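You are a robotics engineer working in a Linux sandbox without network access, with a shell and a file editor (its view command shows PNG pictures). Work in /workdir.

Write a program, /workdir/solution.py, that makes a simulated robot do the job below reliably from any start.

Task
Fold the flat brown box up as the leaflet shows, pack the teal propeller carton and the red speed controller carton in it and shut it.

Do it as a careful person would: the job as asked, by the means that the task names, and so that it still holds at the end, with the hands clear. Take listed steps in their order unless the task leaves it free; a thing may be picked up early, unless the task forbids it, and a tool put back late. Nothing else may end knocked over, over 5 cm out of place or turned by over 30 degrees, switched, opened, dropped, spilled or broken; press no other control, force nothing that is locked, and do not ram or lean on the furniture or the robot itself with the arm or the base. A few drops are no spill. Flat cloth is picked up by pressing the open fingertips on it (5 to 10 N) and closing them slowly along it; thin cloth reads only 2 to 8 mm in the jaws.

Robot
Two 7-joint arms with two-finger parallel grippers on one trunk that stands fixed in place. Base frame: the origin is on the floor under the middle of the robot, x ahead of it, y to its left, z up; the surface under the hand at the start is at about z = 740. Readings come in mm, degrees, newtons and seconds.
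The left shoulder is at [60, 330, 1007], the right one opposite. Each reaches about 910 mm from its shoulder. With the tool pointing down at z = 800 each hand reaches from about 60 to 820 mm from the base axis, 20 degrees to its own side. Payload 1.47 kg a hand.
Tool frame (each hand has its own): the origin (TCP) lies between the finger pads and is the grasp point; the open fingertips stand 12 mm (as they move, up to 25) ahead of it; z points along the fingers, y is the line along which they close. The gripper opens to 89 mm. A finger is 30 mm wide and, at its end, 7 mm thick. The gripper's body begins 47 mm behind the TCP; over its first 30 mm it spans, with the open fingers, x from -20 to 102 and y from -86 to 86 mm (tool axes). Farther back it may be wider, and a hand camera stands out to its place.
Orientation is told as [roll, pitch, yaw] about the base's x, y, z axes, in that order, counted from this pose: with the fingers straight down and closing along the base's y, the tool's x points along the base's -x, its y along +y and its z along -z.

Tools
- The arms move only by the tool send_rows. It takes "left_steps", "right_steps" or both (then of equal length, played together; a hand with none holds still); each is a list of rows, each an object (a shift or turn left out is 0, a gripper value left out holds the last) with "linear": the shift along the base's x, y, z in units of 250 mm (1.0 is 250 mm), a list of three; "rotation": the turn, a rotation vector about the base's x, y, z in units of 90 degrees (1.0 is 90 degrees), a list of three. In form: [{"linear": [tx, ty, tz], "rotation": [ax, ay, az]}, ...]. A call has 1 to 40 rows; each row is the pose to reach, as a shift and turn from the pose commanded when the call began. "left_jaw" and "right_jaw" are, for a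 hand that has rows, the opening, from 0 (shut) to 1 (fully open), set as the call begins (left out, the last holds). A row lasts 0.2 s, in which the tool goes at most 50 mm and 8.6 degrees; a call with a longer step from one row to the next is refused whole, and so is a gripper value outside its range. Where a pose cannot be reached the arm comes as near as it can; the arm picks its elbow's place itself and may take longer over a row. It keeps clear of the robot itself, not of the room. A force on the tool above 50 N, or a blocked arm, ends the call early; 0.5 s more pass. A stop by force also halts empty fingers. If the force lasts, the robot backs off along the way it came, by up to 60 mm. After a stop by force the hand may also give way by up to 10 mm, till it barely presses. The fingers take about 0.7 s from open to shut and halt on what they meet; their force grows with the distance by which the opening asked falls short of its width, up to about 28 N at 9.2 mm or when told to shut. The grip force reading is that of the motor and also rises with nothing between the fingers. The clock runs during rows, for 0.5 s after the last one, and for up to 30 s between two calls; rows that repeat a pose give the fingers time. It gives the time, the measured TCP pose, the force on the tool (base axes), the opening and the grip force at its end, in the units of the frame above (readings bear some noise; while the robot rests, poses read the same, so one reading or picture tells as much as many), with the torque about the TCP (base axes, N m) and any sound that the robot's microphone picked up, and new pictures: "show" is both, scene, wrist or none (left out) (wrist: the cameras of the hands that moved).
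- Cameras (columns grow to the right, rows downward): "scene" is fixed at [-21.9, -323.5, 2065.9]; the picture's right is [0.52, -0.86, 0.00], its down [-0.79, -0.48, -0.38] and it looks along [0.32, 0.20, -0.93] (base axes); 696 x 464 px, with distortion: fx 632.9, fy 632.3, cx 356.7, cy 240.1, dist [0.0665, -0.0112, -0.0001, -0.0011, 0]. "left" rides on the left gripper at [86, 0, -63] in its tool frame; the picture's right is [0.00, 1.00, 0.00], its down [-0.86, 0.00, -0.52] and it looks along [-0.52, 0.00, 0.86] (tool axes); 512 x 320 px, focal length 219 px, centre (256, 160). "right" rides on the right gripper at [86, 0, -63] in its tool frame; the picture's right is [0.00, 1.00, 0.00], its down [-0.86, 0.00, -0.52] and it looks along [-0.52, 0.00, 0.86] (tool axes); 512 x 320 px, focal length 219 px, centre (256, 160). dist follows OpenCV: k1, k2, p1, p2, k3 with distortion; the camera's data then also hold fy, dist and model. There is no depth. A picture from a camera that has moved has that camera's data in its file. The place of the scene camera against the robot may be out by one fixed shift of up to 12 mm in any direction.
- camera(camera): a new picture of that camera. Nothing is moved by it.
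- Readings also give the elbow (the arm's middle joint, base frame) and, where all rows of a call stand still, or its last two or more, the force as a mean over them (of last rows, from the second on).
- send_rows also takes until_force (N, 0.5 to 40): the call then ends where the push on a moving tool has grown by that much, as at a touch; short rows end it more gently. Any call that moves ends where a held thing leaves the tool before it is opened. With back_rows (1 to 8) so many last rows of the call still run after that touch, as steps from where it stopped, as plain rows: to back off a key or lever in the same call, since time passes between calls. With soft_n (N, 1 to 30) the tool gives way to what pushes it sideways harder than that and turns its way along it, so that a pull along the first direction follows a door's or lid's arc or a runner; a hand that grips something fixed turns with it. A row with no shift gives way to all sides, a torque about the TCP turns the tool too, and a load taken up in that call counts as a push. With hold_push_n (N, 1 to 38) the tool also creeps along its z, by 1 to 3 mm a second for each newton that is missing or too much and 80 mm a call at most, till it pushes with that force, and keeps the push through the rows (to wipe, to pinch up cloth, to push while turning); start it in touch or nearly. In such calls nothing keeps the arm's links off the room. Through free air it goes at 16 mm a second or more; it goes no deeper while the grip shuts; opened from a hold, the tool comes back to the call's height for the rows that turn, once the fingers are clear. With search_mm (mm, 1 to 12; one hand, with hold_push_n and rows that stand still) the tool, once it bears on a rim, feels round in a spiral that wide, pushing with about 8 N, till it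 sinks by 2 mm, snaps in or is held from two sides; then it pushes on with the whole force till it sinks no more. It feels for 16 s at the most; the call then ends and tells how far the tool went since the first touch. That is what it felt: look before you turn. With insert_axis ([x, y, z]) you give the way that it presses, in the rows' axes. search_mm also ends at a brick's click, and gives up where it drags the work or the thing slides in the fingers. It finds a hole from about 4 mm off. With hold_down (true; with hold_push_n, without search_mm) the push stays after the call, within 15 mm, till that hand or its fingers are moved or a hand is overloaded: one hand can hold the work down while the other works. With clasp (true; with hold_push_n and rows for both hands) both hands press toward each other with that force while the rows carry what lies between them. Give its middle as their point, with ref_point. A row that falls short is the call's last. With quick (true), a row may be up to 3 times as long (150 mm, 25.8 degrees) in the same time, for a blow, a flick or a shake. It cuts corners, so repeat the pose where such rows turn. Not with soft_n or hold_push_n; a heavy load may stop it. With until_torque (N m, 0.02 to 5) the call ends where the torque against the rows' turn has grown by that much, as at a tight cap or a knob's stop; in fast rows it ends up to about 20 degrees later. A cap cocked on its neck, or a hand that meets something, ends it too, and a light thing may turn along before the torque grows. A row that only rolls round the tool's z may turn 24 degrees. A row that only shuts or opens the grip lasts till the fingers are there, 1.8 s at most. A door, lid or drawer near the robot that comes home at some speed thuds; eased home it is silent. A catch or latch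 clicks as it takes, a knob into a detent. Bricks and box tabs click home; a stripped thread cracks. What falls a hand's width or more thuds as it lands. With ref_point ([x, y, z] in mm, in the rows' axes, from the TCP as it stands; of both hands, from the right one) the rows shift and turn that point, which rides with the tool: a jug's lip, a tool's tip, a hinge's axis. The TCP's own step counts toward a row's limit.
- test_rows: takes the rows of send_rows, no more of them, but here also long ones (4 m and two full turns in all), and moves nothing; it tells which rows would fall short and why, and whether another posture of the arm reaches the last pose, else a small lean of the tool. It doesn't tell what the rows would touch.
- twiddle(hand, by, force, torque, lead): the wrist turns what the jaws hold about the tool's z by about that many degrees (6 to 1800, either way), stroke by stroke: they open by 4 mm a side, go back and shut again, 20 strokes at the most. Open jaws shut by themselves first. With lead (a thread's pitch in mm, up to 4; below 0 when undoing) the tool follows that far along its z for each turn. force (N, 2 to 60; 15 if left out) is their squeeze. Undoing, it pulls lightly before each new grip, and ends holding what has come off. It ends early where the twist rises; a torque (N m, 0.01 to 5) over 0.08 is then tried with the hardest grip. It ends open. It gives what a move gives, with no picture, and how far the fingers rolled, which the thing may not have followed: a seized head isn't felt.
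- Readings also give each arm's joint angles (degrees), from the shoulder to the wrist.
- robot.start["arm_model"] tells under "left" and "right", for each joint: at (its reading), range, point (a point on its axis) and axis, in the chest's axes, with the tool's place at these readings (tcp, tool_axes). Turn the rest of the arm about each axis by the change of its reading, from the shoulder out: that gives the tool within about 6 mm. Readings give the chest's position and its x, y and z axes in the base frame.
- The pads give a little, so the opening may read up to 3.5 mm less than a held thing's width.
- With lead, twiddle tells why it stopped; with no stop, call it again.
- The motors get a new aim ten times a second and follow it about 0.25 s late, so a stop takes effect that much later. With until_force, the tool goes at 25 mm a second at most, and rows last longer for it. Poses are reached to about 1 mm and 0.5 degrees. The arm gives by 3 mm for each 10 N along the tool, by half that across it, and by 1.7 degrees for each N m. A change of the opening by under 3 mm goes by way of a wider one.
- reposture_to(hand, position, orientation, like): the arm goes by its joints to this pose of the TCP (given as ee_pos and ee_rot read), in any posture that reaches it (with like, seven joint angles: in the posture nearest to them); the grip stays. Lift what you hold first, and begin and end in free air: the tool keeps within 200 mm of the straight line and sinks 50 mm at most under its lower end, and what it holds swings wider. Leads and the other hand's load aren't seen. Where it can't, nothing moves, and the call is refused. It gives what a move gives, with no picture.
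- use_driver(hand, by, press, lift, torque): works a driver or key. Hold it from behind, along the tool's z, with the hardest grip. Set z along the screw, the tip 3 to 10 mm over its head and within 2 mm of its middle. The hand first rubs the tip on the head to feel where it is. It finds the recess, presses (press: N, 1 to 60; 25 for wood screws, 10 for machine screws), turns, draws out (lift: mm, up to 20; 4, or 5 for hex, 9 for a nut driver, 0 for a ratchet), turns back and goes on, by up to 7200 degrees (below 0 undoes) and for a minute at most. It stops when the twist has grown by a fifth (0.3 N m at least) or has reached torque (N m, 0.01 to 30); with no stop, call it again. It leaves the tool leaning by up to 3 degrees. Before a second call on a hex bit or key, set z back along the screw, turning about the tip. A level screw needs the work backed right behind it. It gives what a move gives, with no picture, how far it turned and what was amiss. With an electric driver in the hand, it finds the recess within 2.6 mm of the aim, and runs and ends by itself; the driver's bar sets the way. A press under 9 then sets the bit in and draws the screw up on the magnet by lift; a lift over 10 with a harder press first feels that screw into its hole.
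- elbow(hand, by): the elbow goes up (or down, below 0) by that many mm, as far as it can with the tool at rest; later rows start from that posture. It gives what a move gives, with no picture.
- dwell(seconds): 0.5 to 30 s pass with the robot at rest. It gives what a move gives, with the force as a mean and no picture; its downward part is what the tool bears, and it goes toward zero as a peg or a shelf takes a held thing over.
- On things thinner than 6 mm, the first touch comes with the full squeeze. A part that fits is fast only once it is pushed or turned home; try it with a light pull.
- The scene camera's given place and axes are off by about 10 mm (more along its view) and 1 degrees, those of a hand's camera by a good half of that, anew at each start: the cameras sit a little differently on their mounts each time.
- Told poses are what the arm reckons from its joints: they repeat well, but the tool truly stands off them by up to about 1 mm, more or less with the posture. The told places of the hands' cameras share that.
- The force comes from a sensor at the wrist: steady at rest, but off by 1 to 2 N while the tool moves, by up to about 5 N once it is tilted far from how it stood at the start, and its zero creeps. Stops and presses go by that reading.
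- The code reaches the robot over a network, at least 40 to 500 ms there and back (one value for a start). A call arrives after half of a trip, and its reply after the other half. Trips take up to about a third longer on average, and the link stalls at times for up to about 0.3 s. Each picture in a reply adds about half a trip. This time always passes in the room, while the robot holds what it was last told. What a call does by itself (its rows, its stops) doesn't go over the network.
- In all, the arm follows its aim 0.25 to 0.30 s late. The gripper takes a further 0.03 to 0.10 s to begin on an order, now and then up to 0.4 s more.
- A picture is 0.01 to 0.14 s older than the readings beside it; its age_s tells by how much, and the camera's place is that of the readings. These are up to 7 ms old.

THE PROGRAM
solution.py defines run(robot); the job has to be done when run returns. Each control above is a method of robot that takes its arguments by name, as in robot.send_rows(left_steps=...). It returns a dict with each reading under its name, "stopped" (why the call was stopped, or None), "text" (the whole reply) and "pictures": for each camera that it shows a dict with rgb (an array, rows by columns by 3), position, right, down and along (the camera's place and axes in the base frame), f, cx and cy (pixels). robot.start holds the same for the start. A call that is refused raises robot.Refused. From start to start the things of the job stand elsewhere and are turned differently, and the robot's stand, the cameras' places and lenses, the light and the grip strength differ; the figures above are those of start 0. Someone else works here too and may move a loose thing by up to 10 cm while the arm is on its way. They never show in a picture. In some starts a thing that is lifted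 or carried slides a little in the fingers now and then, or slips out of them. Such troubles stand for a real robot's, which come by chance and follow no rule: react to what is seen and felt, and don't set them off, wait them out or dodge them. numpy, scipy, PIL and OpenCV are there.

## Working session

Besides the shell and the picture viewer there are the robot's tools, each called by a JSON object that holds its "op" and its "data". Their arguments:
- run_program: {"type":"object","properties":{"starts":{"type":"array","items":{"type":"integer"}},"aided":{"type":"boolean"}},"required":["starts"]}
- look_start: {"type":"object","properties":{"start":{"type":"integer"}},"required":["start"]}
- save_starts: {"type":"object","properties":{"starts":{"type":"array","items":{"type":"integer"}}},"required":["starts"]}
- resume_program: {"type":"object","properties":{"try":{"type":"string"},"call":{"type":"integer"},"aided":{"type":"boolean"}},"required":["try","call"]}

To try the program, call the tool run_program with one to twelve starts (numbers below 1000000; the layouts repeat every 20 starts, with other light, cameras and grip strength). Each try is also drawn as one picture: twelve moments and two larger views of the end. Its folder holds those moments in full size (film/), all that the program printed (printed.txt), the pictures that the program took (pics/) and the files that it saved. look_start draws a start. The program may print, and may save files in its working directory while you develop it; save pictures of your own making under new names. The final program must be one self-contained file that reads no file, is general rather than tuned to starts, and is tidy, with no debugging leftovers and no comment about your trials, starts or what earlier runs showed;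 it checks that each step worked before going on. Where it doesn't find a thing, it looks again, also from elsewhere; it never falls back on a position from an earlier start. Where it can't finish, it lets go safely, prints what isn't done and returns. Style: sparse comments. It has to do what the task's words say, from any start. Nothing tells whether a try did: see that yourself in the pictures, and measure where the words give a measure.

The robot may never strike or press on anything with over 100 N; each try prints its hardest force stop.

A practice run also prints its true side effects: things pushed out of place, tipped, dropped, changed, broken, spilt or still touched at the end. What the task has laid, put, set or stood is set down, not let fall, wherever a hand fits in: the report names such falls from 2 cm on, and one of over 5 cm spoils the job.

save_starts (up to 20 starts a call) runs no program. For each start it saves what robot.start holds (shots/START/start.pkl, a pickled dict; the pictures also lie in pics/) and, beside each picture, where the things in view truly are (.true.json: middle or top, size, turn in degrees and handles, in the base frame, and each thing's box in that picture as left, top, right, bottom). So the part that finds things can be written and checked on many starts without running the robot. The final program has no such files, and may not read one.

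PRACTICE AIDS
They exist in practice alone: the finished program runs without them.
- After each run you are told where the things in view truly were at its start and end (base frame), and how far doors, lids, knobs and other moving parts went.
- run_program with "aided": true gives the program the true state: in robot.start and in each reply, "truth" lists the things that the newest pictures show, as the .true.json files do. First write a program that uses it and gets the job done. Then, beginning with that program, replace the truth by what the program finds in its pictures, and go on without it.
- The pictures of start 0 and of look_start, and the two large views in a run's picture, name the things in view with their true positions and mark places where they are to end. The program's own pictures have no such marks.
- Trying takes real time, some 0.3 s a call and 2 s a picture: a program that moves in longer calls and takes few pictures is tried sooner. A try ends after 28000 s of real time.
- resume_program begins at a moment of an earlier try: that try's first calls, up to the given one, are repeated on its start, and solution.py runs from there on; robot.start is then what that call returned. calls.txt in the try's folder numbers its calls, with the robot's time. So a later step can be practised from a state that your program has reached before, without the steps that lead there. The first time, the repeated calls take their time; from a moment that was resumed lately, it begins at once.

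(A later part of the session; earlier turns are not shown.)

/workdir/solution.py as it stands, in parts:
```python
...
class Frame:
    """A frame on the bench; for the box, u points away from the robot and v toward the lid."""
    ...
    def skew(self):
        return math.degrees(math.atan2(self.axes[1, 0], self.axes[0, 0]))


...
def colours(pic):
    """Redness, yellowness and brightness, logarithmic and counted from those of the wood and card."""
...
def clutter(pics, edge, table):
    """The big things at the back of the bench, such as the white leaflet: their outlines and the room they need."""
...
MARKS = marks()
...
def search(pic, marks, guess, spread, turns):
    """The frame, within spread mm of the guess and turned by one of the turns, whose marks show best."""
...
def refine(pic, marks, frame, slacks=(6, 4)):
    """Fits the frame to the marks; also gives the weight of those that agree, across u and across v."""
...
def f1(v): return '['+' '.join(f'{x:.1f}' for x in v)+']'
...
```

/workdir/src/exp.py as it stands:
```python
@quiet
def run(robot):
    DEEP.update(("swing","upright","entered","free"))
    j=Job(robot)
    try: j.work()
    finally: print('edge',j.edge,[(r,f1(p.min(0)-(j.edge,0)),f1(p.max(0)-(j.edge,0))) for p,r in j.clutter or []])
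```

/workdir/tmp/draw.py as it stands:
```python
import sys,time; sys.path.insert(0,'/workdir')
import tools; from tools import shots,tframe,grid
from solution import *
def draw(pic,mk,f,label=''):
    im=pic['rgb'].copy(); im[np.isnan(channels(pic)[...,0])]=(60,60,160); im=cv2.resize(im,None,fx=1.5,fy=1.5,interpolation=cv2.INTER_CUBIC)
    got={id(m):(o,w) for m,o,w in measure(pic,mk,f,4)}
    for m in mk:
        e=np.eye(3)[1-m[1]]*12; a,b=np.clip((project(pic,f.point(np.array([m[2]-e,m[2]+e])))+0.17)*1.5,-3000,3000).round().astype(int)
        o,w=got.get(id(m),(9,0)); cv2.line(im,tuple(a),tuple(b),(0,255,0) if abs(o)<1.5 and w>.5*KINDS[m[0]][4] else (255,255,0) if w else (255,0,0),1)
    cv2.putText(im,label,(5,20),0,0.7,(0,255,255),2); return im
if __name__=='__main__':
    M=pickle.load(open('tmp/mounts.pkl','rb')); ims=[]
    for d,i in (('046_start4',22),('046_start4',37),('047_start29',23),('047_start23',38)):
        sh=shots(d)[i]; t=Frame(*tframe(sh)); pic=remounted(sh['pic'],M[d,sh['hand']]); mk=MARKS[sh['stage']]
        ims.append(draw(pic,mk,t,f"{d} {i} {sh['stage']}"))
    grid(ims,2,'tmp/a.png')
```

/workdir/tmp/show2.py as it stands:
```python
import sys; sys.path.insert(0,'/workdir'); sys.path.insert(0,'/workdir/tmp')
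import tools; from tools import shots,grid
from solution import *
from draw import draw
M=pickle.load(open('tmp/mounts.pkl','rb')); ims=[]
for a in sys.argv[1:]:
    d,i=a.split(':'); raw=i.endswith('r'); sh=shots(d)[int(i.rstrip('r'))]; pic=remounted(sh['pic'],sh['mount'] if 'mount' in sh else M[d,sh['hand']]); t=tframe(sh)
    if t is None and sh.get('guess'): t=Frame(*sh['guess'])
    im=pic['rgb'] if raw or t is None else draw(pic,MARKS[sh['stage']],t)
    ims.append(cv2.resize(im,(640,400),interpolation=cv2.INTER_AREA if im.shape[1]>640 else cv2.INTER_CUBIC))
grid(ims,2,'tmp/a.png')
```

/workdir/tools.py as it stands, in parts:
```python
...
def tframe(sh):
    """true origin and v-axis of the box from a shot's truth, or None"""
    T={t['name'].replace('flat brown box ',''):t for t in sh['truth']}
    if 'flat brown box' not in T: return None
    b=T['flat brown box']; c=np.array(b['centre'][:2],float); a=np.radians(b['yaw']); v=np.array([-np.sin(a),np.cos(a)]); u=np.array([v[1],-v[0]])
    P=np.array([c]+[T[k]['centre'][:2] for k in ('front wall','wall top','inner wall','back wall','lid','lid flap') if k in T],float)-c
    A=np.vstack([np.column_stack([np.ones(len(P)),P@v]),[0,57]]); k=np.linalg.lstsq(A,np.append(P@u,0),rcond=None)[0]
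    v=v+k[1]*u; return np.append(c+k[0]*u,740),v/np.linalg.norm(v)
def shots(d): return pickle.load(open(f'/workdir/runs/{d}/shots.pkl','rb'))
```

```bash
cd /workdir; python3 sum.py 4
```

```text
== 054_start30 19 lines
edge 328.0 [(58, '[380.0 -25.0]', '[510.0 465.0]')]
Traceback (most recent call last):
  File "solution.py", line 1353, in g
  File "solution.py", line 1390, in run
  File "solution.py", line 1288, in work
  File "solution.py", line 752, in survey
<run_path>.Unfinished: the flat box was not found
{}{}
   {'repost': 2}
== 054_start32 177 lines
21s place r [405.         218.41127634 740.        ]  [37.3 383.9 269.1] F [0.0 0.0 0.2]  box [0.8 -4.6] 1 
500s rolled l ['click', 'click']  [0.2 -40.0 118.9] F [0.4 0.2 -0.1]  box [0.2 -2.5] 0 
885s home l 1.6 stopped [0.4 -64.3 53.6] F [1.3 -0.4 1.4] lid=92 flap=88 box [0.6 -1.5] 0 
887s free l  [0.1 -64.5 111.4] F [1.3 -0.1 0.4]  box [0.6 -1.5] 0 
edge 221.0 [(58, '[435.0 -50.0]', '[515.0 275.0]')]
{'view': 606, 'stand_by': 607}{}
   {'repost': 4, 'gripped': 3, 'down': 3, 'shoved': 3, 'hold': 6, 'preload': 6, 'swept': 5, 'ear': 4, 'wedge': 10, 'flap': 1}
== 054_start33 179 lines
18s place r [483. 177. 740.]  [78.0 369.2 269.2] F [-0.3 -1.7 -1.1]  box [1.7 -4.1] 0 
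420s rolled l ['click', 'click']  [0.2 -39.6 119.4] F [0.3 -0.4 0.1] top=79 box [0.6 -0.3] 0 
778s home l 1.2 stopped [0.2 -64.8 53.2] F [-0.4 -0.6 0.9] lid=92 flap=88 box [-0.0 2.9] 0 
780s free l  [-0.4 -64.4 112.0] F [-0.1 -0.7 -0.1]  box [-0.0 2.9] 0 
edge 318.0 [(58, '[395.0 -190.0]', '[510.0 340.0]')]
{'view': 620, 'set_down': 609, 'stand_by': 629, 'ear': 625, 'pack': 611}{}
   {'repost': 2, 'gripped': 3, 'down': 3, 'shoved': 3, 'hold': 6, 'preload': 6, 'swept': 5, 'ear': 4, 'wedge': 11, 'flap': 1}
== 054_start46 185 lines
19s place r [468.  95. 740.]  [7.8 -435.2 270.2] F [1.0 0.4 0.3]  box [1.5 2.1] 0 
433s rolled r ['click', 'click']  [-0.2 -40.8 120.2] F [0.2 0.0 0.1]  box [-0.7 -5.2] 0 
769s home r 1.9 stopped [-0.6 -62.8 53.9] F [-0.2 -1.6 1.8] lid=92 flap=88 box [1.1 0.7] 0 
770s free r  [-0.8 -64.1 111.5] F [-0.1 -1.0 0.2]  box [1.1 0.7] 0 
edge 370.0 [(58, '[395.0 -45.0]', '[510.0 335.0]')]
{'pick': 634, 'pack': 632}{'park': -349}
   {'repost': 3, 'gripped': 3, 'down': 3, 'shoved': 3, 'hold': 5, 'preload': 7, 'swept': 6, 'ear': 4, 'wedge': 15, 'flap': 1}
```

```bash
cd /workdir; cat > tmp/ov.py <<'EOF'
import sys; sys.path.insert(0,'/workdir')
import tools; from tools import shots
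from solution import *
S=shots(sys.argv[1]); edge=float(sys.argv[2])
for i in range(3,min(6,len(S))):
    pic=S[i]['pic']; y=S[i]['pose'][0][1]; t=tframe(S[i])
    for v in (Y,-Y):
        sc,f=search(pic,MARKS['flat'],Frame((edge+180,y,740),v),190,np.arange(-45,46,1.5)); f,sup=refine(pic,MARKS['flat'],f); print(i,v,round(sc,1),f1(sup),f1(f.origin[:2]),round(f.skew(),1),t and f1(t.origin[:2]))
for c,r in clutter([S[2]['pic'],S[3]['pic']],edge,740): print(r,c.min(0),c.max(0))
red,yel,li=colours(S[3]['pic']); rgb=S[3]['pic']['rgb'].astype(int); m=(rgb[...,0]>150)&(rgb[...,0]>2*rgb[...,1]); print(m.sum(),[np.percentile(p[m],[10,50,90]).round(2) for p in (red,yel,li)] if m.any() else '')
EOF
python3 tmp/ov.py 054_start30 328; python3 tmp/show2.py 054_start30:3 054_start30:3r 054_start30:4 054_start30:2r; grep -nE "preload|arc|swept|bench|hold|!" runs/054_start46/log.txt | sed -n 4,28p | cut -c1-140
```

```text
3 [0. 1. 0.] 18.2 [7.9 7.4] [532.3 280.9] -12.9 [529.9 288.0]
3 [-0. -1. -0.] 11.1 [3.8 4.3] [532.2 281.1] -12.7 [529.9 288.0]
4 [0. 1. 0.] 21.9 [7.9 10.1] [531.5 283.2] -13.0 [529.9 288.0]
4 [-0. -1. -0.] 15.7 [5.7 6.5] [572.5 482.9] -12.5 [529.9 288.0]
5 [0. 1. 0.] 14.0 [6.0 6.3] [520.6 229.6] -13.0 [530.0 288.0]
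5 [-0. -1. -0.] 12.7 [3.8 7.7] [519.8 228.1] -11.6 [530.0 288.0]
58 [708. -25.] [838. 465.]
5124 [array([0.59, 0.67, 0.68]), array([0.55, 0.83, 0.87]), array([-0.13, -0.11, -0.09])]
33:156s hold r  [0.7 -16.4 3.4] F [-1.9 -1.3 32.6]  box [2.1 0.4] 0 
35:163s bench l 0.7  [125.1 10.2 2.9] F [-0.4 0.9 3.5]  box [1.2 -0.4] 0 
36:167s preload l -10.3 12.3 1  [114.0 10.8 6.7] F [12.1 -0.8 0.3] sR=5 box [1.2 0.6] 0 
37:169s arc l 6 12.0  [113.1 10.9 12.1] F [12.0 -0.7 -0.6] sR=11 box [1.2 0.6] 0 
38:172s arc l 15 0.1  [102.7 9.9 15.8] F [-0.1 0.2 0.3] sR=0 box [1.2 0.6] 0 
39:174s arc l 30 -0.0  [95.8 11.0 26.0] F [-0.2 0.1 0.3]  box [1.2 0.6] 0 
40:176s arc l 52 0.1  [83.8 10.5 37.2] F [0.0 0.2 0.3]  box [1.2 0.6] 0 
42:189s swept l 0.4  [26.3 31.0 16.9] F [0.0 0.0 0.4]  box [1.9 -0.2] 0 
44:196s bench l 0.3  [125.3 10.9 2.5] F [-0.3 0.8 3.9]  box [1.9 -0.2] 0 
45:199s preload l -11.1 13.3 1  [114.2 11.0 6.8] F [13.5 -1.6 0.1] sR=5 box [0.9 -0.2] 1 
46:201s arc l 6 13.2  [113.2 11.2 11.3] F [13.5 -0.8 -0.2] sR=10 box [0.9 -0.2] 1 
47:203s arc l 15 12.2  [110.6 11.4 19.7] F [12.7 -0.8 0.6] sR=21 box [0.9 -0.2] 1 
48:205s arc l 30 11.3  [104.3 11.6 31.1] F [11.2 -0.1 3.6] sR=36 box [0.9 -0.2] 1 
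49:207s arc l 52 9.5  [92.2 11.7 43.3] F [8.2 1.1 5.9] sR=57 box [0.9 -0.2] 1 
51:224s swept l 15.1  [29.0 31.7 17.6] F [5.5 3.8 14.4] sR=160 efR=-76 ebR=-75 box [1.6 -0.3] 0 
53:232s bench l 0.8  [-124.6 11.0 3.3] F [0.0 0.0 0.4]  box [1.6 -0.3] 0 
54:236s preload l -11.9 13.0 1  [-111.3 10.9 1.5] F [-13.0 -0.9 3.7]  box [2.6 -0.3] 0 
55:238s arc l 6 11.2  [-111.0 11.2 5.9] F [-11.3 -0.5 -0.2] sL=4 box [2.6 -0.3] -1 
56:240s arc l 15 11.8  [-108.4 11.9 12.0] F [-12.5 0.4 -0.7] sL=12 box [3.6 -0.3] -1 
57:242s arc l 30 13.5  [-103.1 11.9 23.8] F [-14.3 0.7 2.4] sL=26 box [4.6 -0.4] -1 
58:244s arc l 52 15.2  [-91.5 11.7 39.1] F [-13.3 3.0 9.1] sL=50 box [5.6 -0.4] -1 
60:259s swept l 17.9  [-29.5 30.8 22.4] F [-10.1 3.4 14.7] sL=152 efL=-44 ebL=-44 box [2.0 -0.2] 0 
71:317s hold l  [0.2 38.3 3.0] F [-2.2 1.0 32.0]  box [0.0 -1.3] 0 
80:362s bench r 1.1  [0.6 -166.0 3.3] F [-3.3 -1.4 6.9]  box [-0.4 -0.5] 0 
81:365s preload r -9.1 12.5 1  [1.7 -157.6 3.0] F [-0.2 -12.6 4.7]  box [-0.4 -0.5] 0 
```

View /workdir/tmp/a.png

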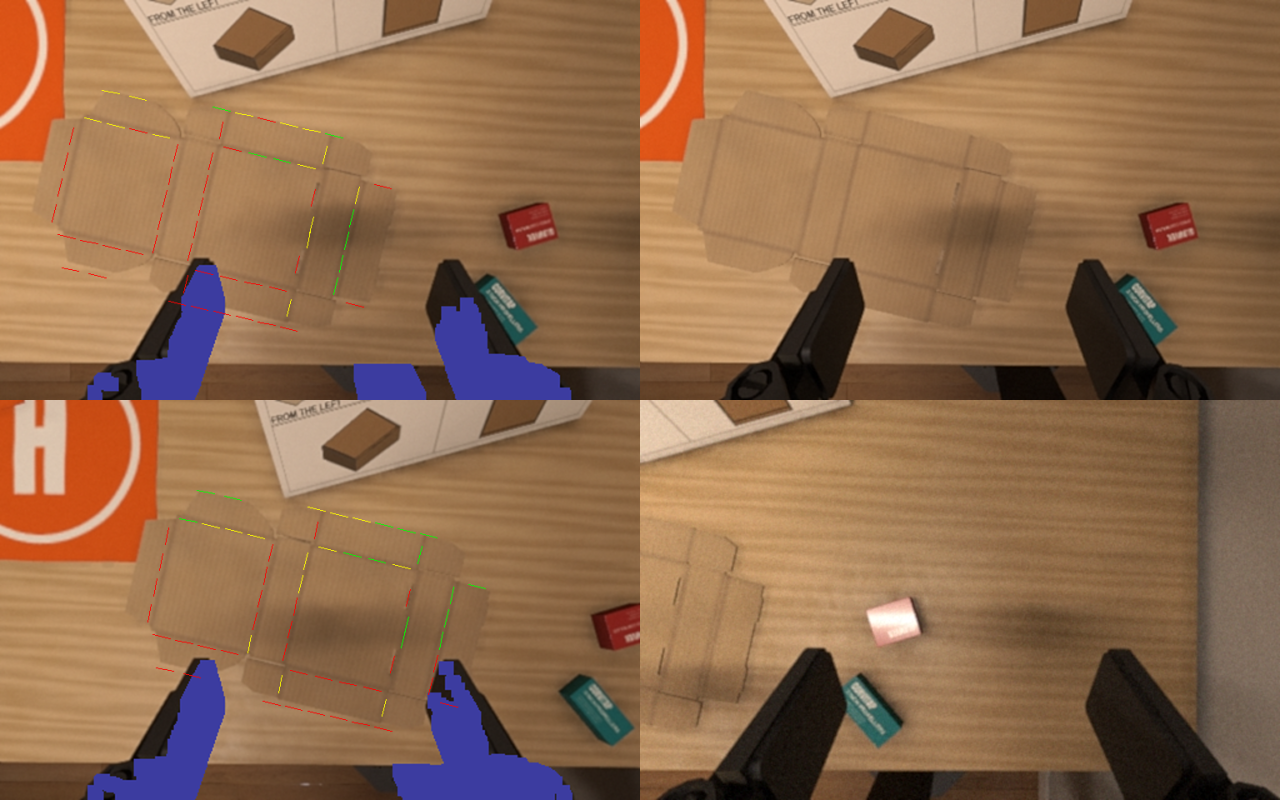

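```bash
cd /workdir; wc -l src/*.py; cat build.sh; cat src/00_base.py src/05_shape.py
```

```text
  147 src/00_base.py
   67 src/05_shape.py
  122 src/10_eyes.py
  167 src/12_marks.py
  149 src/20_hands.py
  147 src/30_sight.py
  487 src/40_job.py
   83 src/dbg.py
    6 src/exp.py
   12 src/quiet.py
 1387 total
cd /workdir; : > solution.py; for f in src/[0-9]*.py src/dbg.py src/exp.py; do cat $f >> solution.py; printf '\n\n' >> solution.py; done; python3 -m py_compile solution.py
import math
import re
import numpy as np
import cv2
from scipy.optimize import least_squares, minimize
from scipy.spatial.transform import Rotation as Rot

DOWN = np.diag([-1.0, 1.0, -1.0])
X, Y, Z = np.eye(3)
HANDS = ("left", "right")
SHOULDERS = {"left": np.array([60.0, 330, 1007]), "right": np.array([60.0, -330, 1007])}
READY = np.array([20.0, -25, 0, 140, 0, 50, 20])  # elbow up, the camera ahead of the hand


def vec(*a):
    return np.array(a, float)


def unit(v):
    v = np.asarray(v, float)
    return v / np.linalg.norm(v)


def turn(axis, deg):
    return Rot.from_rotvec(unit(axis) * math.radians(deg)).as_matrix()


def rotvec(R):
    return np.degrees(Rot.from_matrix(R).as_rotvec())


def from_rpy(rpy):
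    return Rot.from_euler("xyz", rpy, degrees=True).as_matrix() @ DOWN


def to_rpy(R):
    return Rot.from_matrix(R @ DOWN).as_euler("xyz", degrees=True)


def blend(a, b, s):
    w = Rot.from_matrix(b[1] @ a[1].T).as_rotvec()
    return a[0] + (b[0] - a[0]) * s, Rot.from_rotvec(w * s).as_matrix() @ a[1]


def stop_row(why):
    row = re.search(r"row (\d+)", why)
    return int(row.group(1)) if row else 1


def linkage(model, angles):
    """The elbow, the TCP and the tool's axes at these joint angles, in the chest's frame."""
    R, t, joints = np.eye(3), np.zeros(3), []
    for at, point, axis, angle in zip(model["at"], np.array(model["point"]), model["axis"], angles):
        joints.append(R @ point + t)
        S = turn(axis, angle - at)
        R, t = R @ S, R @ (point - S @ point) + t
    return joints[3], R @ model["tcp"] + t, R @ np.transpose(model["tool_axes"])


class Arms:
    """Absolute poses (position, rotation matrix) on top of the relative rows."""

    def __init__(self, robot):
        self.robot = robot
        self.last = robot.start
        self.cmd = {h: self.pose(h) for h in HANDS}
        self.heard = []

    def pose(self, h):
        return np.array(self.last[h + "_ee_pos"], float), from_rpy(self.last[h + "_ee_rot"])

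    def force(self, h):
        return np.array(self.last[h + "_wrist_force"], float)

    def width(self, h):
        return self.last[h + "_width"]

    def reposture(self, h, pose, like, elbow_y):
        """Goes to the pose by the joints, starting from the angles like, with the elbow near elbow_y."""
        model, chest = self.robot.start["arm_model"][h], np.array(self.last["chest position"])

        def misses(q):
            elbow, p, R = linkage(model, q)
            return np.hstack([p + chest - pose[0], 4 * rotvec(R @ pose[1].T), 0.3 * (elbow[1] - elbow_y), 0.03 * (q - like)])

        low, high = np.transpose(model["range"])
        angles = least_squares(misses, np.clip(like, low + 1, high - 1), bounds=(low, high)).x
        try:
            self.last = self.robot.reposture_to(hand=h, position=pose[0].tolist(), orientation=to_rpy(pose[1]).tolist(),
                                                like=angles.tolist())
            self.cmd[h] = self.pose(h)
        except self.robot.Refused:
            pass

    def rows(self, h, poses):
        p0, R0 = self.cmd[h]
        return [{"linear": ((p - p0) / 250).tolist(), "rotation": (rotvec(R @ R0.T) / 90).tolist()} for p, R in poses]

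    def steps(self, ways, mm, deg):
        """Cuts the ways into rows of at most mm and deg, the hands keeping step."""
        ways = {h: [self.cmd[h]] + w for h, w in ways.items()}
        path = {h: [] for h in ways}
        for i in range(max(len(w) for w in ways.values()) - 1):
            n = max(max(np.linalg.norm(w[i + 1][0] - w[i][0]) / mm,
                        np.linalg.norm(rotvec(w[i + 1][1] @ w[i][1].T)) / deg) for w in ways.values())
            n = max(1, math.ceil(n - 1e-6))
            for h, w in ways.items():
                path[h] += [blend(w[i], w[i + 1], k / n) for k in range(1, n + 1)]
        return path

    def go(self, left=None, right=None, jaw=None, mm=40.0, deg=8.0, hold=0, **opts):
        """Passes through the poses given for each hand; jaw is in mm. Gives the reason if it is stopped."""
        ways = {h: w if isinstance(w, list) else [w] for h, w in (("left", left), ("right", right)) if w is not None}
        for h in jaw or {}:
            ways.setdefault(h, [self.cmd[h]])
        legs = max(len(w) for w in ways.values()) + hold
        ways = {h: w + w[-1:] * (legs - len(w)) for h, w in ways.items()}
        while any(ways.values()):
            path, n = self.steps(ways, mm, deg), 40
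            for h, p in path.items():
                n = min([n] + [k for k, q in enumerate(p) if np.linalg.norm(rotvec(q[1] @ self.cmd[h][1].T)) > 150])
            args = {h + "_steps": self.rows(h, p[:n]) for h, p in path.items()}
            args.update({h + "_jaw": float(np.clip(w / 89.0, 0, 1)) for h, w in (jaw or {}).items()})
            self.last = self.robot.send_rows(**args, **opts)
            for sounds in re.findall(r"heard: (.*)", self.last["text"]):
                self.heard += re.findall(r"\w+", sounds)
            for h in path:
                self.cmd[h] = self.reached(h, path[h][:n])
            why = self.last["stopped"]
            if why and "left the tool" in why:
                n, why = max(1, stop_row(why) - 1), None
            if why:
                return why
            ways = {h: p[n:] for h, p in path.items()}

    def reached(self, h, rows):
        why = self.last["stopped"]
        if not why:
            short = f"{h} hand out of reach" in self.last["text"]
            (p, R), give = self.pose(h), np.linalg.norm(self.force(h))
            off = max(np.linalg.norm(p - rows[-1][0]), np.linalg.norm(rotvec(R @ rows[-1][1].T)))
            return (p, R) if short and off > 1.5 + 0.5 * give else rows[-1]
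        if "on the row's line" not in why:
            return self.pose(h)
        rows = [self.cmd[h]] + rows[:stop_row(why)]
        fine = [blend(a, b, s) for a, b in zip(rows[-5:], rows[-5:][1:]) for s in np.linspace(0, 1, 21)]
        return min(fine, key=lambda q: np.linalg.norm(q[0] - self.pose(h)[0]))
class Unfinished(Exception):
    pass


# The blank in its own frame (mm): u across, v toward the lid, the origin in the middle of the base.
CARD = 3.0
SIDE, EAR, WALL = 86.5, 73.3, 49.5
FRONT, ROLL, FRONT_END = -76.5, -129.0, -178.0
BACK, LID, FLAP, LID_END = 76.4, 125.5, 268.5, 308.5
WING, WING_DEPTH = 82.0, 41.0
RIM = 52.0
HALF = [(82, -178), (82, -131), (136, -130), (136, 130), (84, 131), (110, 142), (123, 175), (123, 250),
        (82, 268), (65, 308.5)]
OUTLINE = np.array(HALF + [(-u, v) for u, v in HALF[::-1]], float)
CARTONS = {"teal": (90.0, 40.0, 20.0), "red": (58.0, 50.0, 20.0)}


def along(deg):
    return vec(math.cos(math.radians(deg)), math.sin(math.radians(deg)))


def on_lid(total, d=FLAP - LID):
    """Where the point d along the lid is (v, z) when the lid has been pushed round by total degrees."""
    wall = np.interp(total, (0, 30, 100, 180), (0, 25, 88, 90))
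    return vec(BACK, CARD / 2) + (LID - BACK) * along(wall) + d * along(total)


class Frame:
    """A frame on the bench; for the box, u points away from the robot and v toward the lid."""

    def __init__(self, origin, v):
        self.origin = np.array(origin, float)
        v = unit([v[0], v[1], 0])
        u = np.cross(v, Z)
        self.axes = np.column_stack([u if u[0] > 0 else -u, v, Z])

    def point(self, p):
        p = np.asarray(p, float)
        return self.origin + p @ self.axes[:, :p.shape[-1]].T

    def way(self, d):
        return self.axes[:, :len(d)] @ np.asarray(d, float)

    def local(self, p):
        return (np.asarray(p, float) - self.origin) @ self.axes

    def skew(self):
        return math.degrees(math.atan2(self.axes[1, 0], self.axes[0, 0]))


def gap(a, b):
    """The distance between the convex hulls of two sets of points on the bench; below 0 if they overlap."""
    hull = cv2.convexHull((a[:, None, :2] - b[None, :, :2]).reshape(-1, 2).astype(np.float32))
    return -cv2.pointPolygonTest(hull, (0.0, 0.0), True)


class Carton:
    """A carton lying with its length along frame's v; size is length, width, height."""

    def __init__(self, frame, size):
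        self.frame, self.size = frame, size

    def corners(self):
        return self.frame.point(np.array([(-1, -1), (1, -1), (1, 1), (-1, 1)]) * (self.size[1] / 2, self.size[0] / 2))

    def shift_to(self, carton):
        return np.linalg.norm(self.corners()[:, None] - carton.corners()[None], axis=2).min(axis=1).max()
```

```bash
cd /workdir; cat src/10_eyes.py src/12_marks.py
```

```text
def project(pic, points):
    d = np.asarray(points, float) - pic["position"]
    seen = d @ np.column_stack([pic["right"], pic["down"], pic["along"]])
    return seen[..., :2] / np.maximum(seen[..., 2:], 1e-3) * pic["f"] + (pic["cx"], pic["cy"])


def on_level(pic, pixels, z):
    offsets = (np.asarray(pixels) - (pic["cx"], pic["cy"])) / pic["f"]
    rays = offsets @ np.array([pic["right"], pic["down"]]) + pic["along"]
    return pic["position"] + rays * ((z - pic["position"][2]) / rays[..., 2])[..., None]


def sample(pic, image, points):
    """The image's values where the picture shows these points; NaN outside of it."""
    return cv2.remap(image, np.float32(project(pic, points)), None, cv2.INTER_LINEAR, borderValue=(np.nan,) * 4)


def mesh(xs, ys, z):
    return np.stack(np.broadcast_arrays(xs[:, None], ys[None, :], z), -1)


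def remounted(pic, mount):
    """The picture with its camera shifted (mm) and turned (degrees) in its own axes."""
    axes = np.column_stack([pic["right"], pic["down"], pic["along"]])
    right, down, ahead = (axes @ Rot.from_rotvec(mount[3:], degrees=True).as_matrix()).T
    return dict(pic, position=pic["position"] + axes @ mount[:3], right=right, down=down, along=ahead)


def colours(pic):
    """Redness, yellowness and brightness, logarithmic and counted from those of the wood and card."""
    r, g, b = np.log(cv2.GaussianBlur(np.float32(pic["rgb"]), (0, 0), 0.8) + 3).transpose(2, 0, 1)
    planes = np.array([r - g, g - b, (r + g) / 2])
    warm = planes[1] > np.percentile(planes[1], 60) - 0.2
    wood = warm & (planes[0] < 0.6) & (planes[2] > np.percentile(planes[2], 45))
    return planes - np.median(planes[:, wood if wood.any() else warm], axis=1)[:, None, None]


def bench_edge(pics, table):
    """The x at which the bench's warm, bright wood begins."""
    xs, cuts = np.arange(130.0, 620), []
    for pic, ys in zip(pics, (np.arange(0.0, 350, 3), np.arange(-350.0, 0, 3))):
        rgb = np.float32(pic["rgb"])
        cuts.append(np.nan_to_num(sample(pic, 2 * rgb[..., 0] - rgb[..., 2], mesh(xs, ys, table))))
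    profile = np.median(np.hstack(cuts), axis=1)
    rise = [profile[i + 5:i + 70].min() - profile[i - 5] for i in range(5, len(xs) - 70)]
    i = int(np.argmax(rise)) + 5
    near = np.arange(max(i - 8, 2), i + 9)
    return xs[near[np.argmax(profile[near + 2] - profile[near - 2])]]


def clutter(pics, edge, table):
    """The big things at the back of the bench, such as the white leaflet: their outlines and the room they need."""
    points = mesh(np.arange(edge + 220, edge + 520, 5), np.arange(-320.0, 640, 5), table)
    white, bright = np.zeros((2, *points.shape[:2]), np.uint8)
    for pic in pics:
        red, yellow, light = (sample(pic, plane, points) for plane in colours(pic))
        white |= (yellow < -0.2) & (np.abs(red) < 0.3) & (light > -0.4)
        bright |= (red > 0.35) & (yellow > 0.1) & (light > -0.6)
    found = []
    for mask, room in ((white, 58), (bright, 25)):
        _, labels, stats, _ = cv2.connectedComponentsWithStats(cv2.morphologyEx(mask, cv2.MORPH_OPEN, np.ones((2, 2))))
        found += [(cv2.convexHull(np.float32(points[labels == k, :2]))[:, 0], room)
                  for k in range(1, len(stats)) if stats[k, cv2.CC_STAT_WIDTH] > 28]
    return found


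def paint(pic, name):
    """Masks of a carton's colour, of what may be glare or print on it, and of the wood."""
    red, yellow, light = colours(pic)
    if name == "teal":
        own = red < -0.42
    else:
        own = (red > 0.12) & (yellow < -0.15) | (red > 0.7) & (yellow < 0.1)
    pale = (yellow < -0.15) & (light > -0.5) & (np.abs(red + 0.15) < 0.3)
    return own & (light > -2.0), pale, (yellow > -0.13) & (np.abs(red) < 0.4)


def blobs(pic, name, level):
    """The patches of a carton's colour, the biggest first: middle and mask."""
    mask = cv2.morphologyEx(np.uint8(paint(pic, name)[0]), cv2.MORPH_OPEN, np.ones((2, 2)))
    _, labels, stats, middles = cv2.connectedComponentsWithStats(cv2.morphologyEx(mask, cv2.MORPH_CLOSE, np.ones((3, 3))))
    found = []
    for k in range(1, len(stats)):
        middle = on_level(pic, middles[k], level + 15)
        depth = (middle - pic["position"]) @ pic["along"]
        area = stats[k, cv2.CC_STAT_AREA] * (depth / pic["f"]) ** 2
        if depth > 0 and 250 < area < 12000:
            found.append((area, middle, labels == k))
    return [f[1:] for f in sorted(found, key=lambda f: -f[0])]


def fit_carton(pic, name, level, middle, patch):
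    """The carton whose outline best covers the patch, and how well it does so (1 at best)."""
    own, pale, wood = paint(pic, name)
    gain = np.float32(np.where(own, 1.0, np.where(pale, 0.8, -1.0 * wood)))
    cube = np.array([(a, b, c) for a in (-0.5, 0.5) for b in (-0.5, 0.5) for c in (0, 1)])

    def placed(q, size):
        return Carton(Frame((middle[0] + q[0], middle[1] + q[1], level), along(q[2])), size)

    def cover(carton):
        length, width, height = carton.size
        hull = cv2.convexHull(np.int32(16 * project(pic, carton.frame.point(cube * (width, length, height)))))
        return cv2.fillConvexPoly(np.zeros(gain.shape, np.uint8), hull, 255, cv2.LINE_AA, 4)

    def loss(q, size):
        return -cv2.sumElems(cv2.multiply(gain, cover(placed(q, size)), dtype=cv2.CV_32F))[0]

    a, b, c = CARTONS[name]
    fits = []
    for size in ((a, b, c), (a, c, b), (b, c, a)):
        starts = sorted(((0, 0, deg) for deg in range(0, 180, 15)), key=lambda q: loss(q, size))
        for q in starts[:2] + [(0, 0, starts[0][2] + 90)]:
            fit = minimize(loss, q, (size,), "Nelder-Mead",
                           options={"initial_simplex": np.vstack([q, q + 8 * np.eye(3)]), "xatol": 0.2, "fatol": 1e9})
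            carton = placed(fit.x, size)
            inside = cover(carton) > 127
            match = min((own | pale)[inside].mean() + 0.1, inside[patch].mean()) if inside.any() else 0
            fits.append((fit.fun * (1.05 if size[2] == c else 1), carton, match))
        if min(fits, key=lambda f: f[0])[2] > 0.8:
            break
    return min(fits, key=lambda f: f[0])[1:]
PIECE = 32.0
# Kinds of mark: the channel, the half width of a dark band (0 for a step), the flanks, the usual contrast, a weight.
KINDS = {"crease": (0, 2, (5, 9), 0.026, 1.0), "double": (0, 5, (8, 12), 0.023, 0.8), "slot": (1, 1.5, (4, 7), 0.3, 0.8),
         "cut": (0, 0, (1, 7), 0.04, 0.4), "foot": (1, 0, (1, 4), 0.45, 0.7), "rim": (1, 0, (1, 4), 0.3, 0.5)}


def pieces(kind, axis, at, lo, hi, z=CARD, bright=1):
    """A line at u or v = at and its mirror image, as pieces: kind, axis across it, middle, bright side."""
    if axis == 1 and lo == 0:
        spots = np.linspace(PIECE / 2 - hi, hi - PIECE / 2, round(2 * hi / PIECE))
        return [(kind, 1, vec(u, at, z), bright) for u in spots]
    spots = np.linspace(lo + PIECE / 2, hi - PIECE / 2, max(1, round((hi - lo) / PIECE)))
    if axis == 1:
        return [(kind, 1, vec(s * u, at, z), bright) for u in spots for s in (1, -1)]
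    return [(kind, 0, vec(s * at, v, z), s * bright) for v in spots for s in (1, -1)]


def marks():
    """The lines that show at each stage of the folding."""
    front = pieces("double", 1, -128.5, 0, 80) + pieces("crease", 1, -77.3, 0, 26)
    inner = pieces("cut", 0, 83.8, -176, -138, 2) + pieces("slot", 1, -70.5, 31, 63)
    base = pieces("crease", 0, SIDE, -68, 68)
    sides = pieces("crease", 1, 73, 92, 134) + pieces("crease", 1, -73, 92, 134) + pieces("cut", 0, 136.6, -95, 95, 2)
    back, gap = pieces("crease", 1, 77, 0, 80), pieces("crease", 1, 77, 0, 26)
    lid = pieces("crease", 1, 126.6, 0, 80) + pieces("crease", 1, 269.4, 0, 70)
    wings = pieces("crease", 0, 81.6, 135, 262) + pieces("cut", 0, 124.8, 178, 248, 2)
    raised = pieces("foot", 0, 79.5, 140, 262, CARD, -1)
    feet, rims = pieces("foot", 0, 84.8, -62, 62, CARD, -1), pieces("rim", 0, 88, -66, 66, 51)
    wall, top = pieces("foot", 1, -67.8, 0, 78), pieces("foot", 1, -71, 0, 80, 51, -1)

    def half(flat, upright):
        return [p for p in flat if p[2][0] < 0] + [p for p in upright if p[2][0] > 0]

    return {"flat": front + inner + base + sides + back + lid + wings,
            "one side": front + inner + half(base + sides, feet) + back + lid + wings,
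            "sides": front + inner + feet + gap + lid + wings,
            "ears": front + feet + rims + gap + lid + wings,
            "tray": feet + rims + wall + gap + lid + wings,
            "lid": lid + wings,
            "one wing": lid + half(wings, raised),
            "wings": lid + raised,
            "open": feet + rims + wall + top + pieces("crease", 1, 124.5, 0, 80, 13),
            "shut": pieces("slot", 1, -71, 0, 80, 51) + pieces("slot", 0, 85.5, -64, 64, 51) + pieces("foot", 1, 80, 0, 80, 51, -1)}


MARKS = marks()


def channels(pic):
    """A tint in which the bench's grain cancels and creases show, and the brightness; NaN on what is nearly black."""
    logs = np.log(np.float32(pic["rgb"]) + 3)
    light = (logs[..., 0] + logs[..., 1]) / 2
    image = np.dstack([light - 0.7 * logs[..., 2], light])
    black = cv2.morphologyEx(np.uint8(light < np.percentile(light, 80) - 1.55), cv2.MORPH_OPEN, np.ones((7, 7)))
    image[cv2.dilate(black, np.ones((5, 5))) > 0] = np.nan
    return image


def contrast(image, kind, axis, step):
    """The contrast of a mark of this kind across the axis at each place, as a part of the usual one."""
    channel, half, (lo, hi), usual, _ = KINDS[kind]
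    n = math.ceil(hi / step) + 1
    xs = np.arange(-n, n + 1) * step

    def mean(a, b):
        k = np.float32(np.clip(np.minimum(xs - a, b - xs) / step + 0.5, 0, 1))
        return cv2.filter2D(image[..., channel], -1, (k / k.sum()).reshape((-1, 1) if axis == 0 else (1, -1)))

    before, after = mean(-hi, -lo), mean(lo, hi)
    return (np.minimum(before, after) - mean(-half, half) if half else after - before) / usual


def clarity(contrasts):
    return np.clip(2 * contrasts - 0.5, 0, 1)


def search(pic, marks, guess, spread, turns):
    """The frame, within spread mm of the guess and turned by one of the turns, whose marks show best."""
    image, step, best = channels(pic), 2.0, (-1e9, None)
    n = int(spread / step)
    middles = np.array([m[2] for m in marks])
    low, high = middles.min(0) - spread - 24, middles.max(0) + spread + 24
    us, vs = np.arange(low[0], high[0], step), np.arange(low[1], high[1], step)
    shifts = np.arange(-n, n + 1) * step
    for deg in turns:
        frame = Frame(guess.origin, turn(Z, deg) @ guess.axes[:, 1])
        seen, shown, score = {}, {}, np.zeros((2 * n + 1, 2 * n + 1), np.float32)
        for kind, axis, (u, v, z), bright in marks:
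            z = z if z > 5 else CARD
            if z not in seen:
                seen[z] = sample(pic, image, frame.point(mesh(us, vs, z)))
            key = kind, axis, z, 1 if KINDS[kind][1] else bright
            if key not in shown:
                k = np.full(round(PIECE / step) - 1, 1 / (round(PIECE / step) - 1), np.float32)
                smooth = cv2.filter2D(seen[z], -1, k.reshape((1, -1) if axis == 0 else (-1, 1)))
                shown[key] = KINDS[kind][4] * clarity(key[3] * np.nan_to_num(contrast(smooth, kind, axis, step)))
            i, j = round((u - low[0]) / step), round((v - low[1]) / step)
            score += shown[key][i - n:i + n + 1, j - n:j + n + 1]
        i, j = np.unravel_index(score.argmax(), score.shape)
        if score[i, j] > best[0]:
            best = score[i, j], Frame(frame.point((shifts[i], shifts[j])), frame.axes[:, 1])
    return best


def measure(pic, marks, frame, slack):
    """Where each mark shows within slack mm of its place: the mark, its offset, its weight."""
    image, found = channels(pic), []
    offsets = np.arange(-slack - 14.0, slack + 15)
    grid = mesh(offsets, np.linspace(-PIECE / 2, PIECE / 2, 25), 0.0)
    for mark in marks:
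        kind, axis, middle, bright = mark
        strip = middle + (grid if axis == 0 else grid[..., [1, 0, 2]])
        profile = sample(pic, image, frame.point(strip)).mean(axis=1, keepdims=True)
        c = contrast(profile, kind, 0, 1.0)[14:-14, 0] * (1 if KINDS[kind][1] else bright)
        k = int(np.nan_to_num(c).argmax())
        if 0 < k < len(c) - 1 and c[k] > 0.3 and c[k - 1] + c[k + 1] < 2 * c[k]:
            peak = k - slack + (c[k + 1] - c[k - 1]) / (4 * c[k] - 2 * c[k - 1] - 2 * c[k + 1])
            found.append((mark, peak, KINDS[kind][4] * clarity(c[k])))
    return found


def refine(pic, marks, frame, slacks=(6, 4)):
    """Fits the frame to the marks; also gives the weight of those that agree, across u and across v."""
    support = np.zeros(2)
    for slack in slacks:
        found = measure(pic, marks, frame, slack)
        if not found:
            return frame, np.zeros(2)
        A = np.array([(1, 0, -p[1] / 100) if axis == 0 else (0, 1, p[0] / 100) for (_, axis, p, _), _, _ in found])
        b, w = np.array([f[1:] for f in found]).T
        q = np.zeros(3)
        for _ in range(8):
            agree = w / (1 + ((A @ q - b) / (0.3 * slack)) ** 2)
            q = np.linalg.solve((A.T * agree) @ A + 0.05 * np.eye(3), (A.T * agree) @ b)
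        frame = Frame(frame.point(q[:2]), frame.way((-q[2] / 100, 1)))
        support = agree @ A[:, :2]
    return frame, support


def fit_mount(pics, frame):
    """How a camera sits off its told place, from its pictures of the flat blank; also the frame and the misfit."""
    marks = [m for m in MARKS["flat"] if m[0] in ("crease", "double")]
    mount = np.zeros(6)
    frames = [refine(p, MARKS["flat"], search(p, MARKS["flat"], frame, 24, np.arange(-3, 3.1, 1.5))[1])[0] for p in pics]
    for slack in (8, 4, 4):
        views = []
        for pic, f in zip(pics, frames):
            seen = remounted(pic, mount)
            found = measure(seen, marks, f, slack)
            axes, middles = np.array([np.eye(3)[m[1]] for m, _, _ in found]), np.array([m[2] for m, _, _ in found])
            if len(found) < 8:
                return mount, frame, 99.0
            offsets, weights = np.array([f[1:] for f in found]).T
            views.append((pic, project(seen, f.point(middles + axes * offsets[:, None])), axes, middles, weights))

        def moved(q):
            return Frame(frame.origin + (q[6], q[7], 0), turn(Z, q[8]) @ frame.axes[:, 1])

        def misses(q):
            level, f = frame.origin[2] + CARD, moved(q)
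            return np.hstack([w * ((f.local(on_level(remounted(p, q[:6]), px, level)) - m) * a).sum(1)
                              for p, px, a, m, w in views] + [q[:3] / 12, q[3:6] / 1.2])

        fit = least_squares(misses, np.append(mount, (0, 0, 0)), loss="cauchy", f_scale=0.2 * slack)
        mount, frame = fit.x[:6], moved(fit.x)
        frames = [frame] * len(pics)
    return mount, frame, float(np.median(np.abs(fit.fun)))
```

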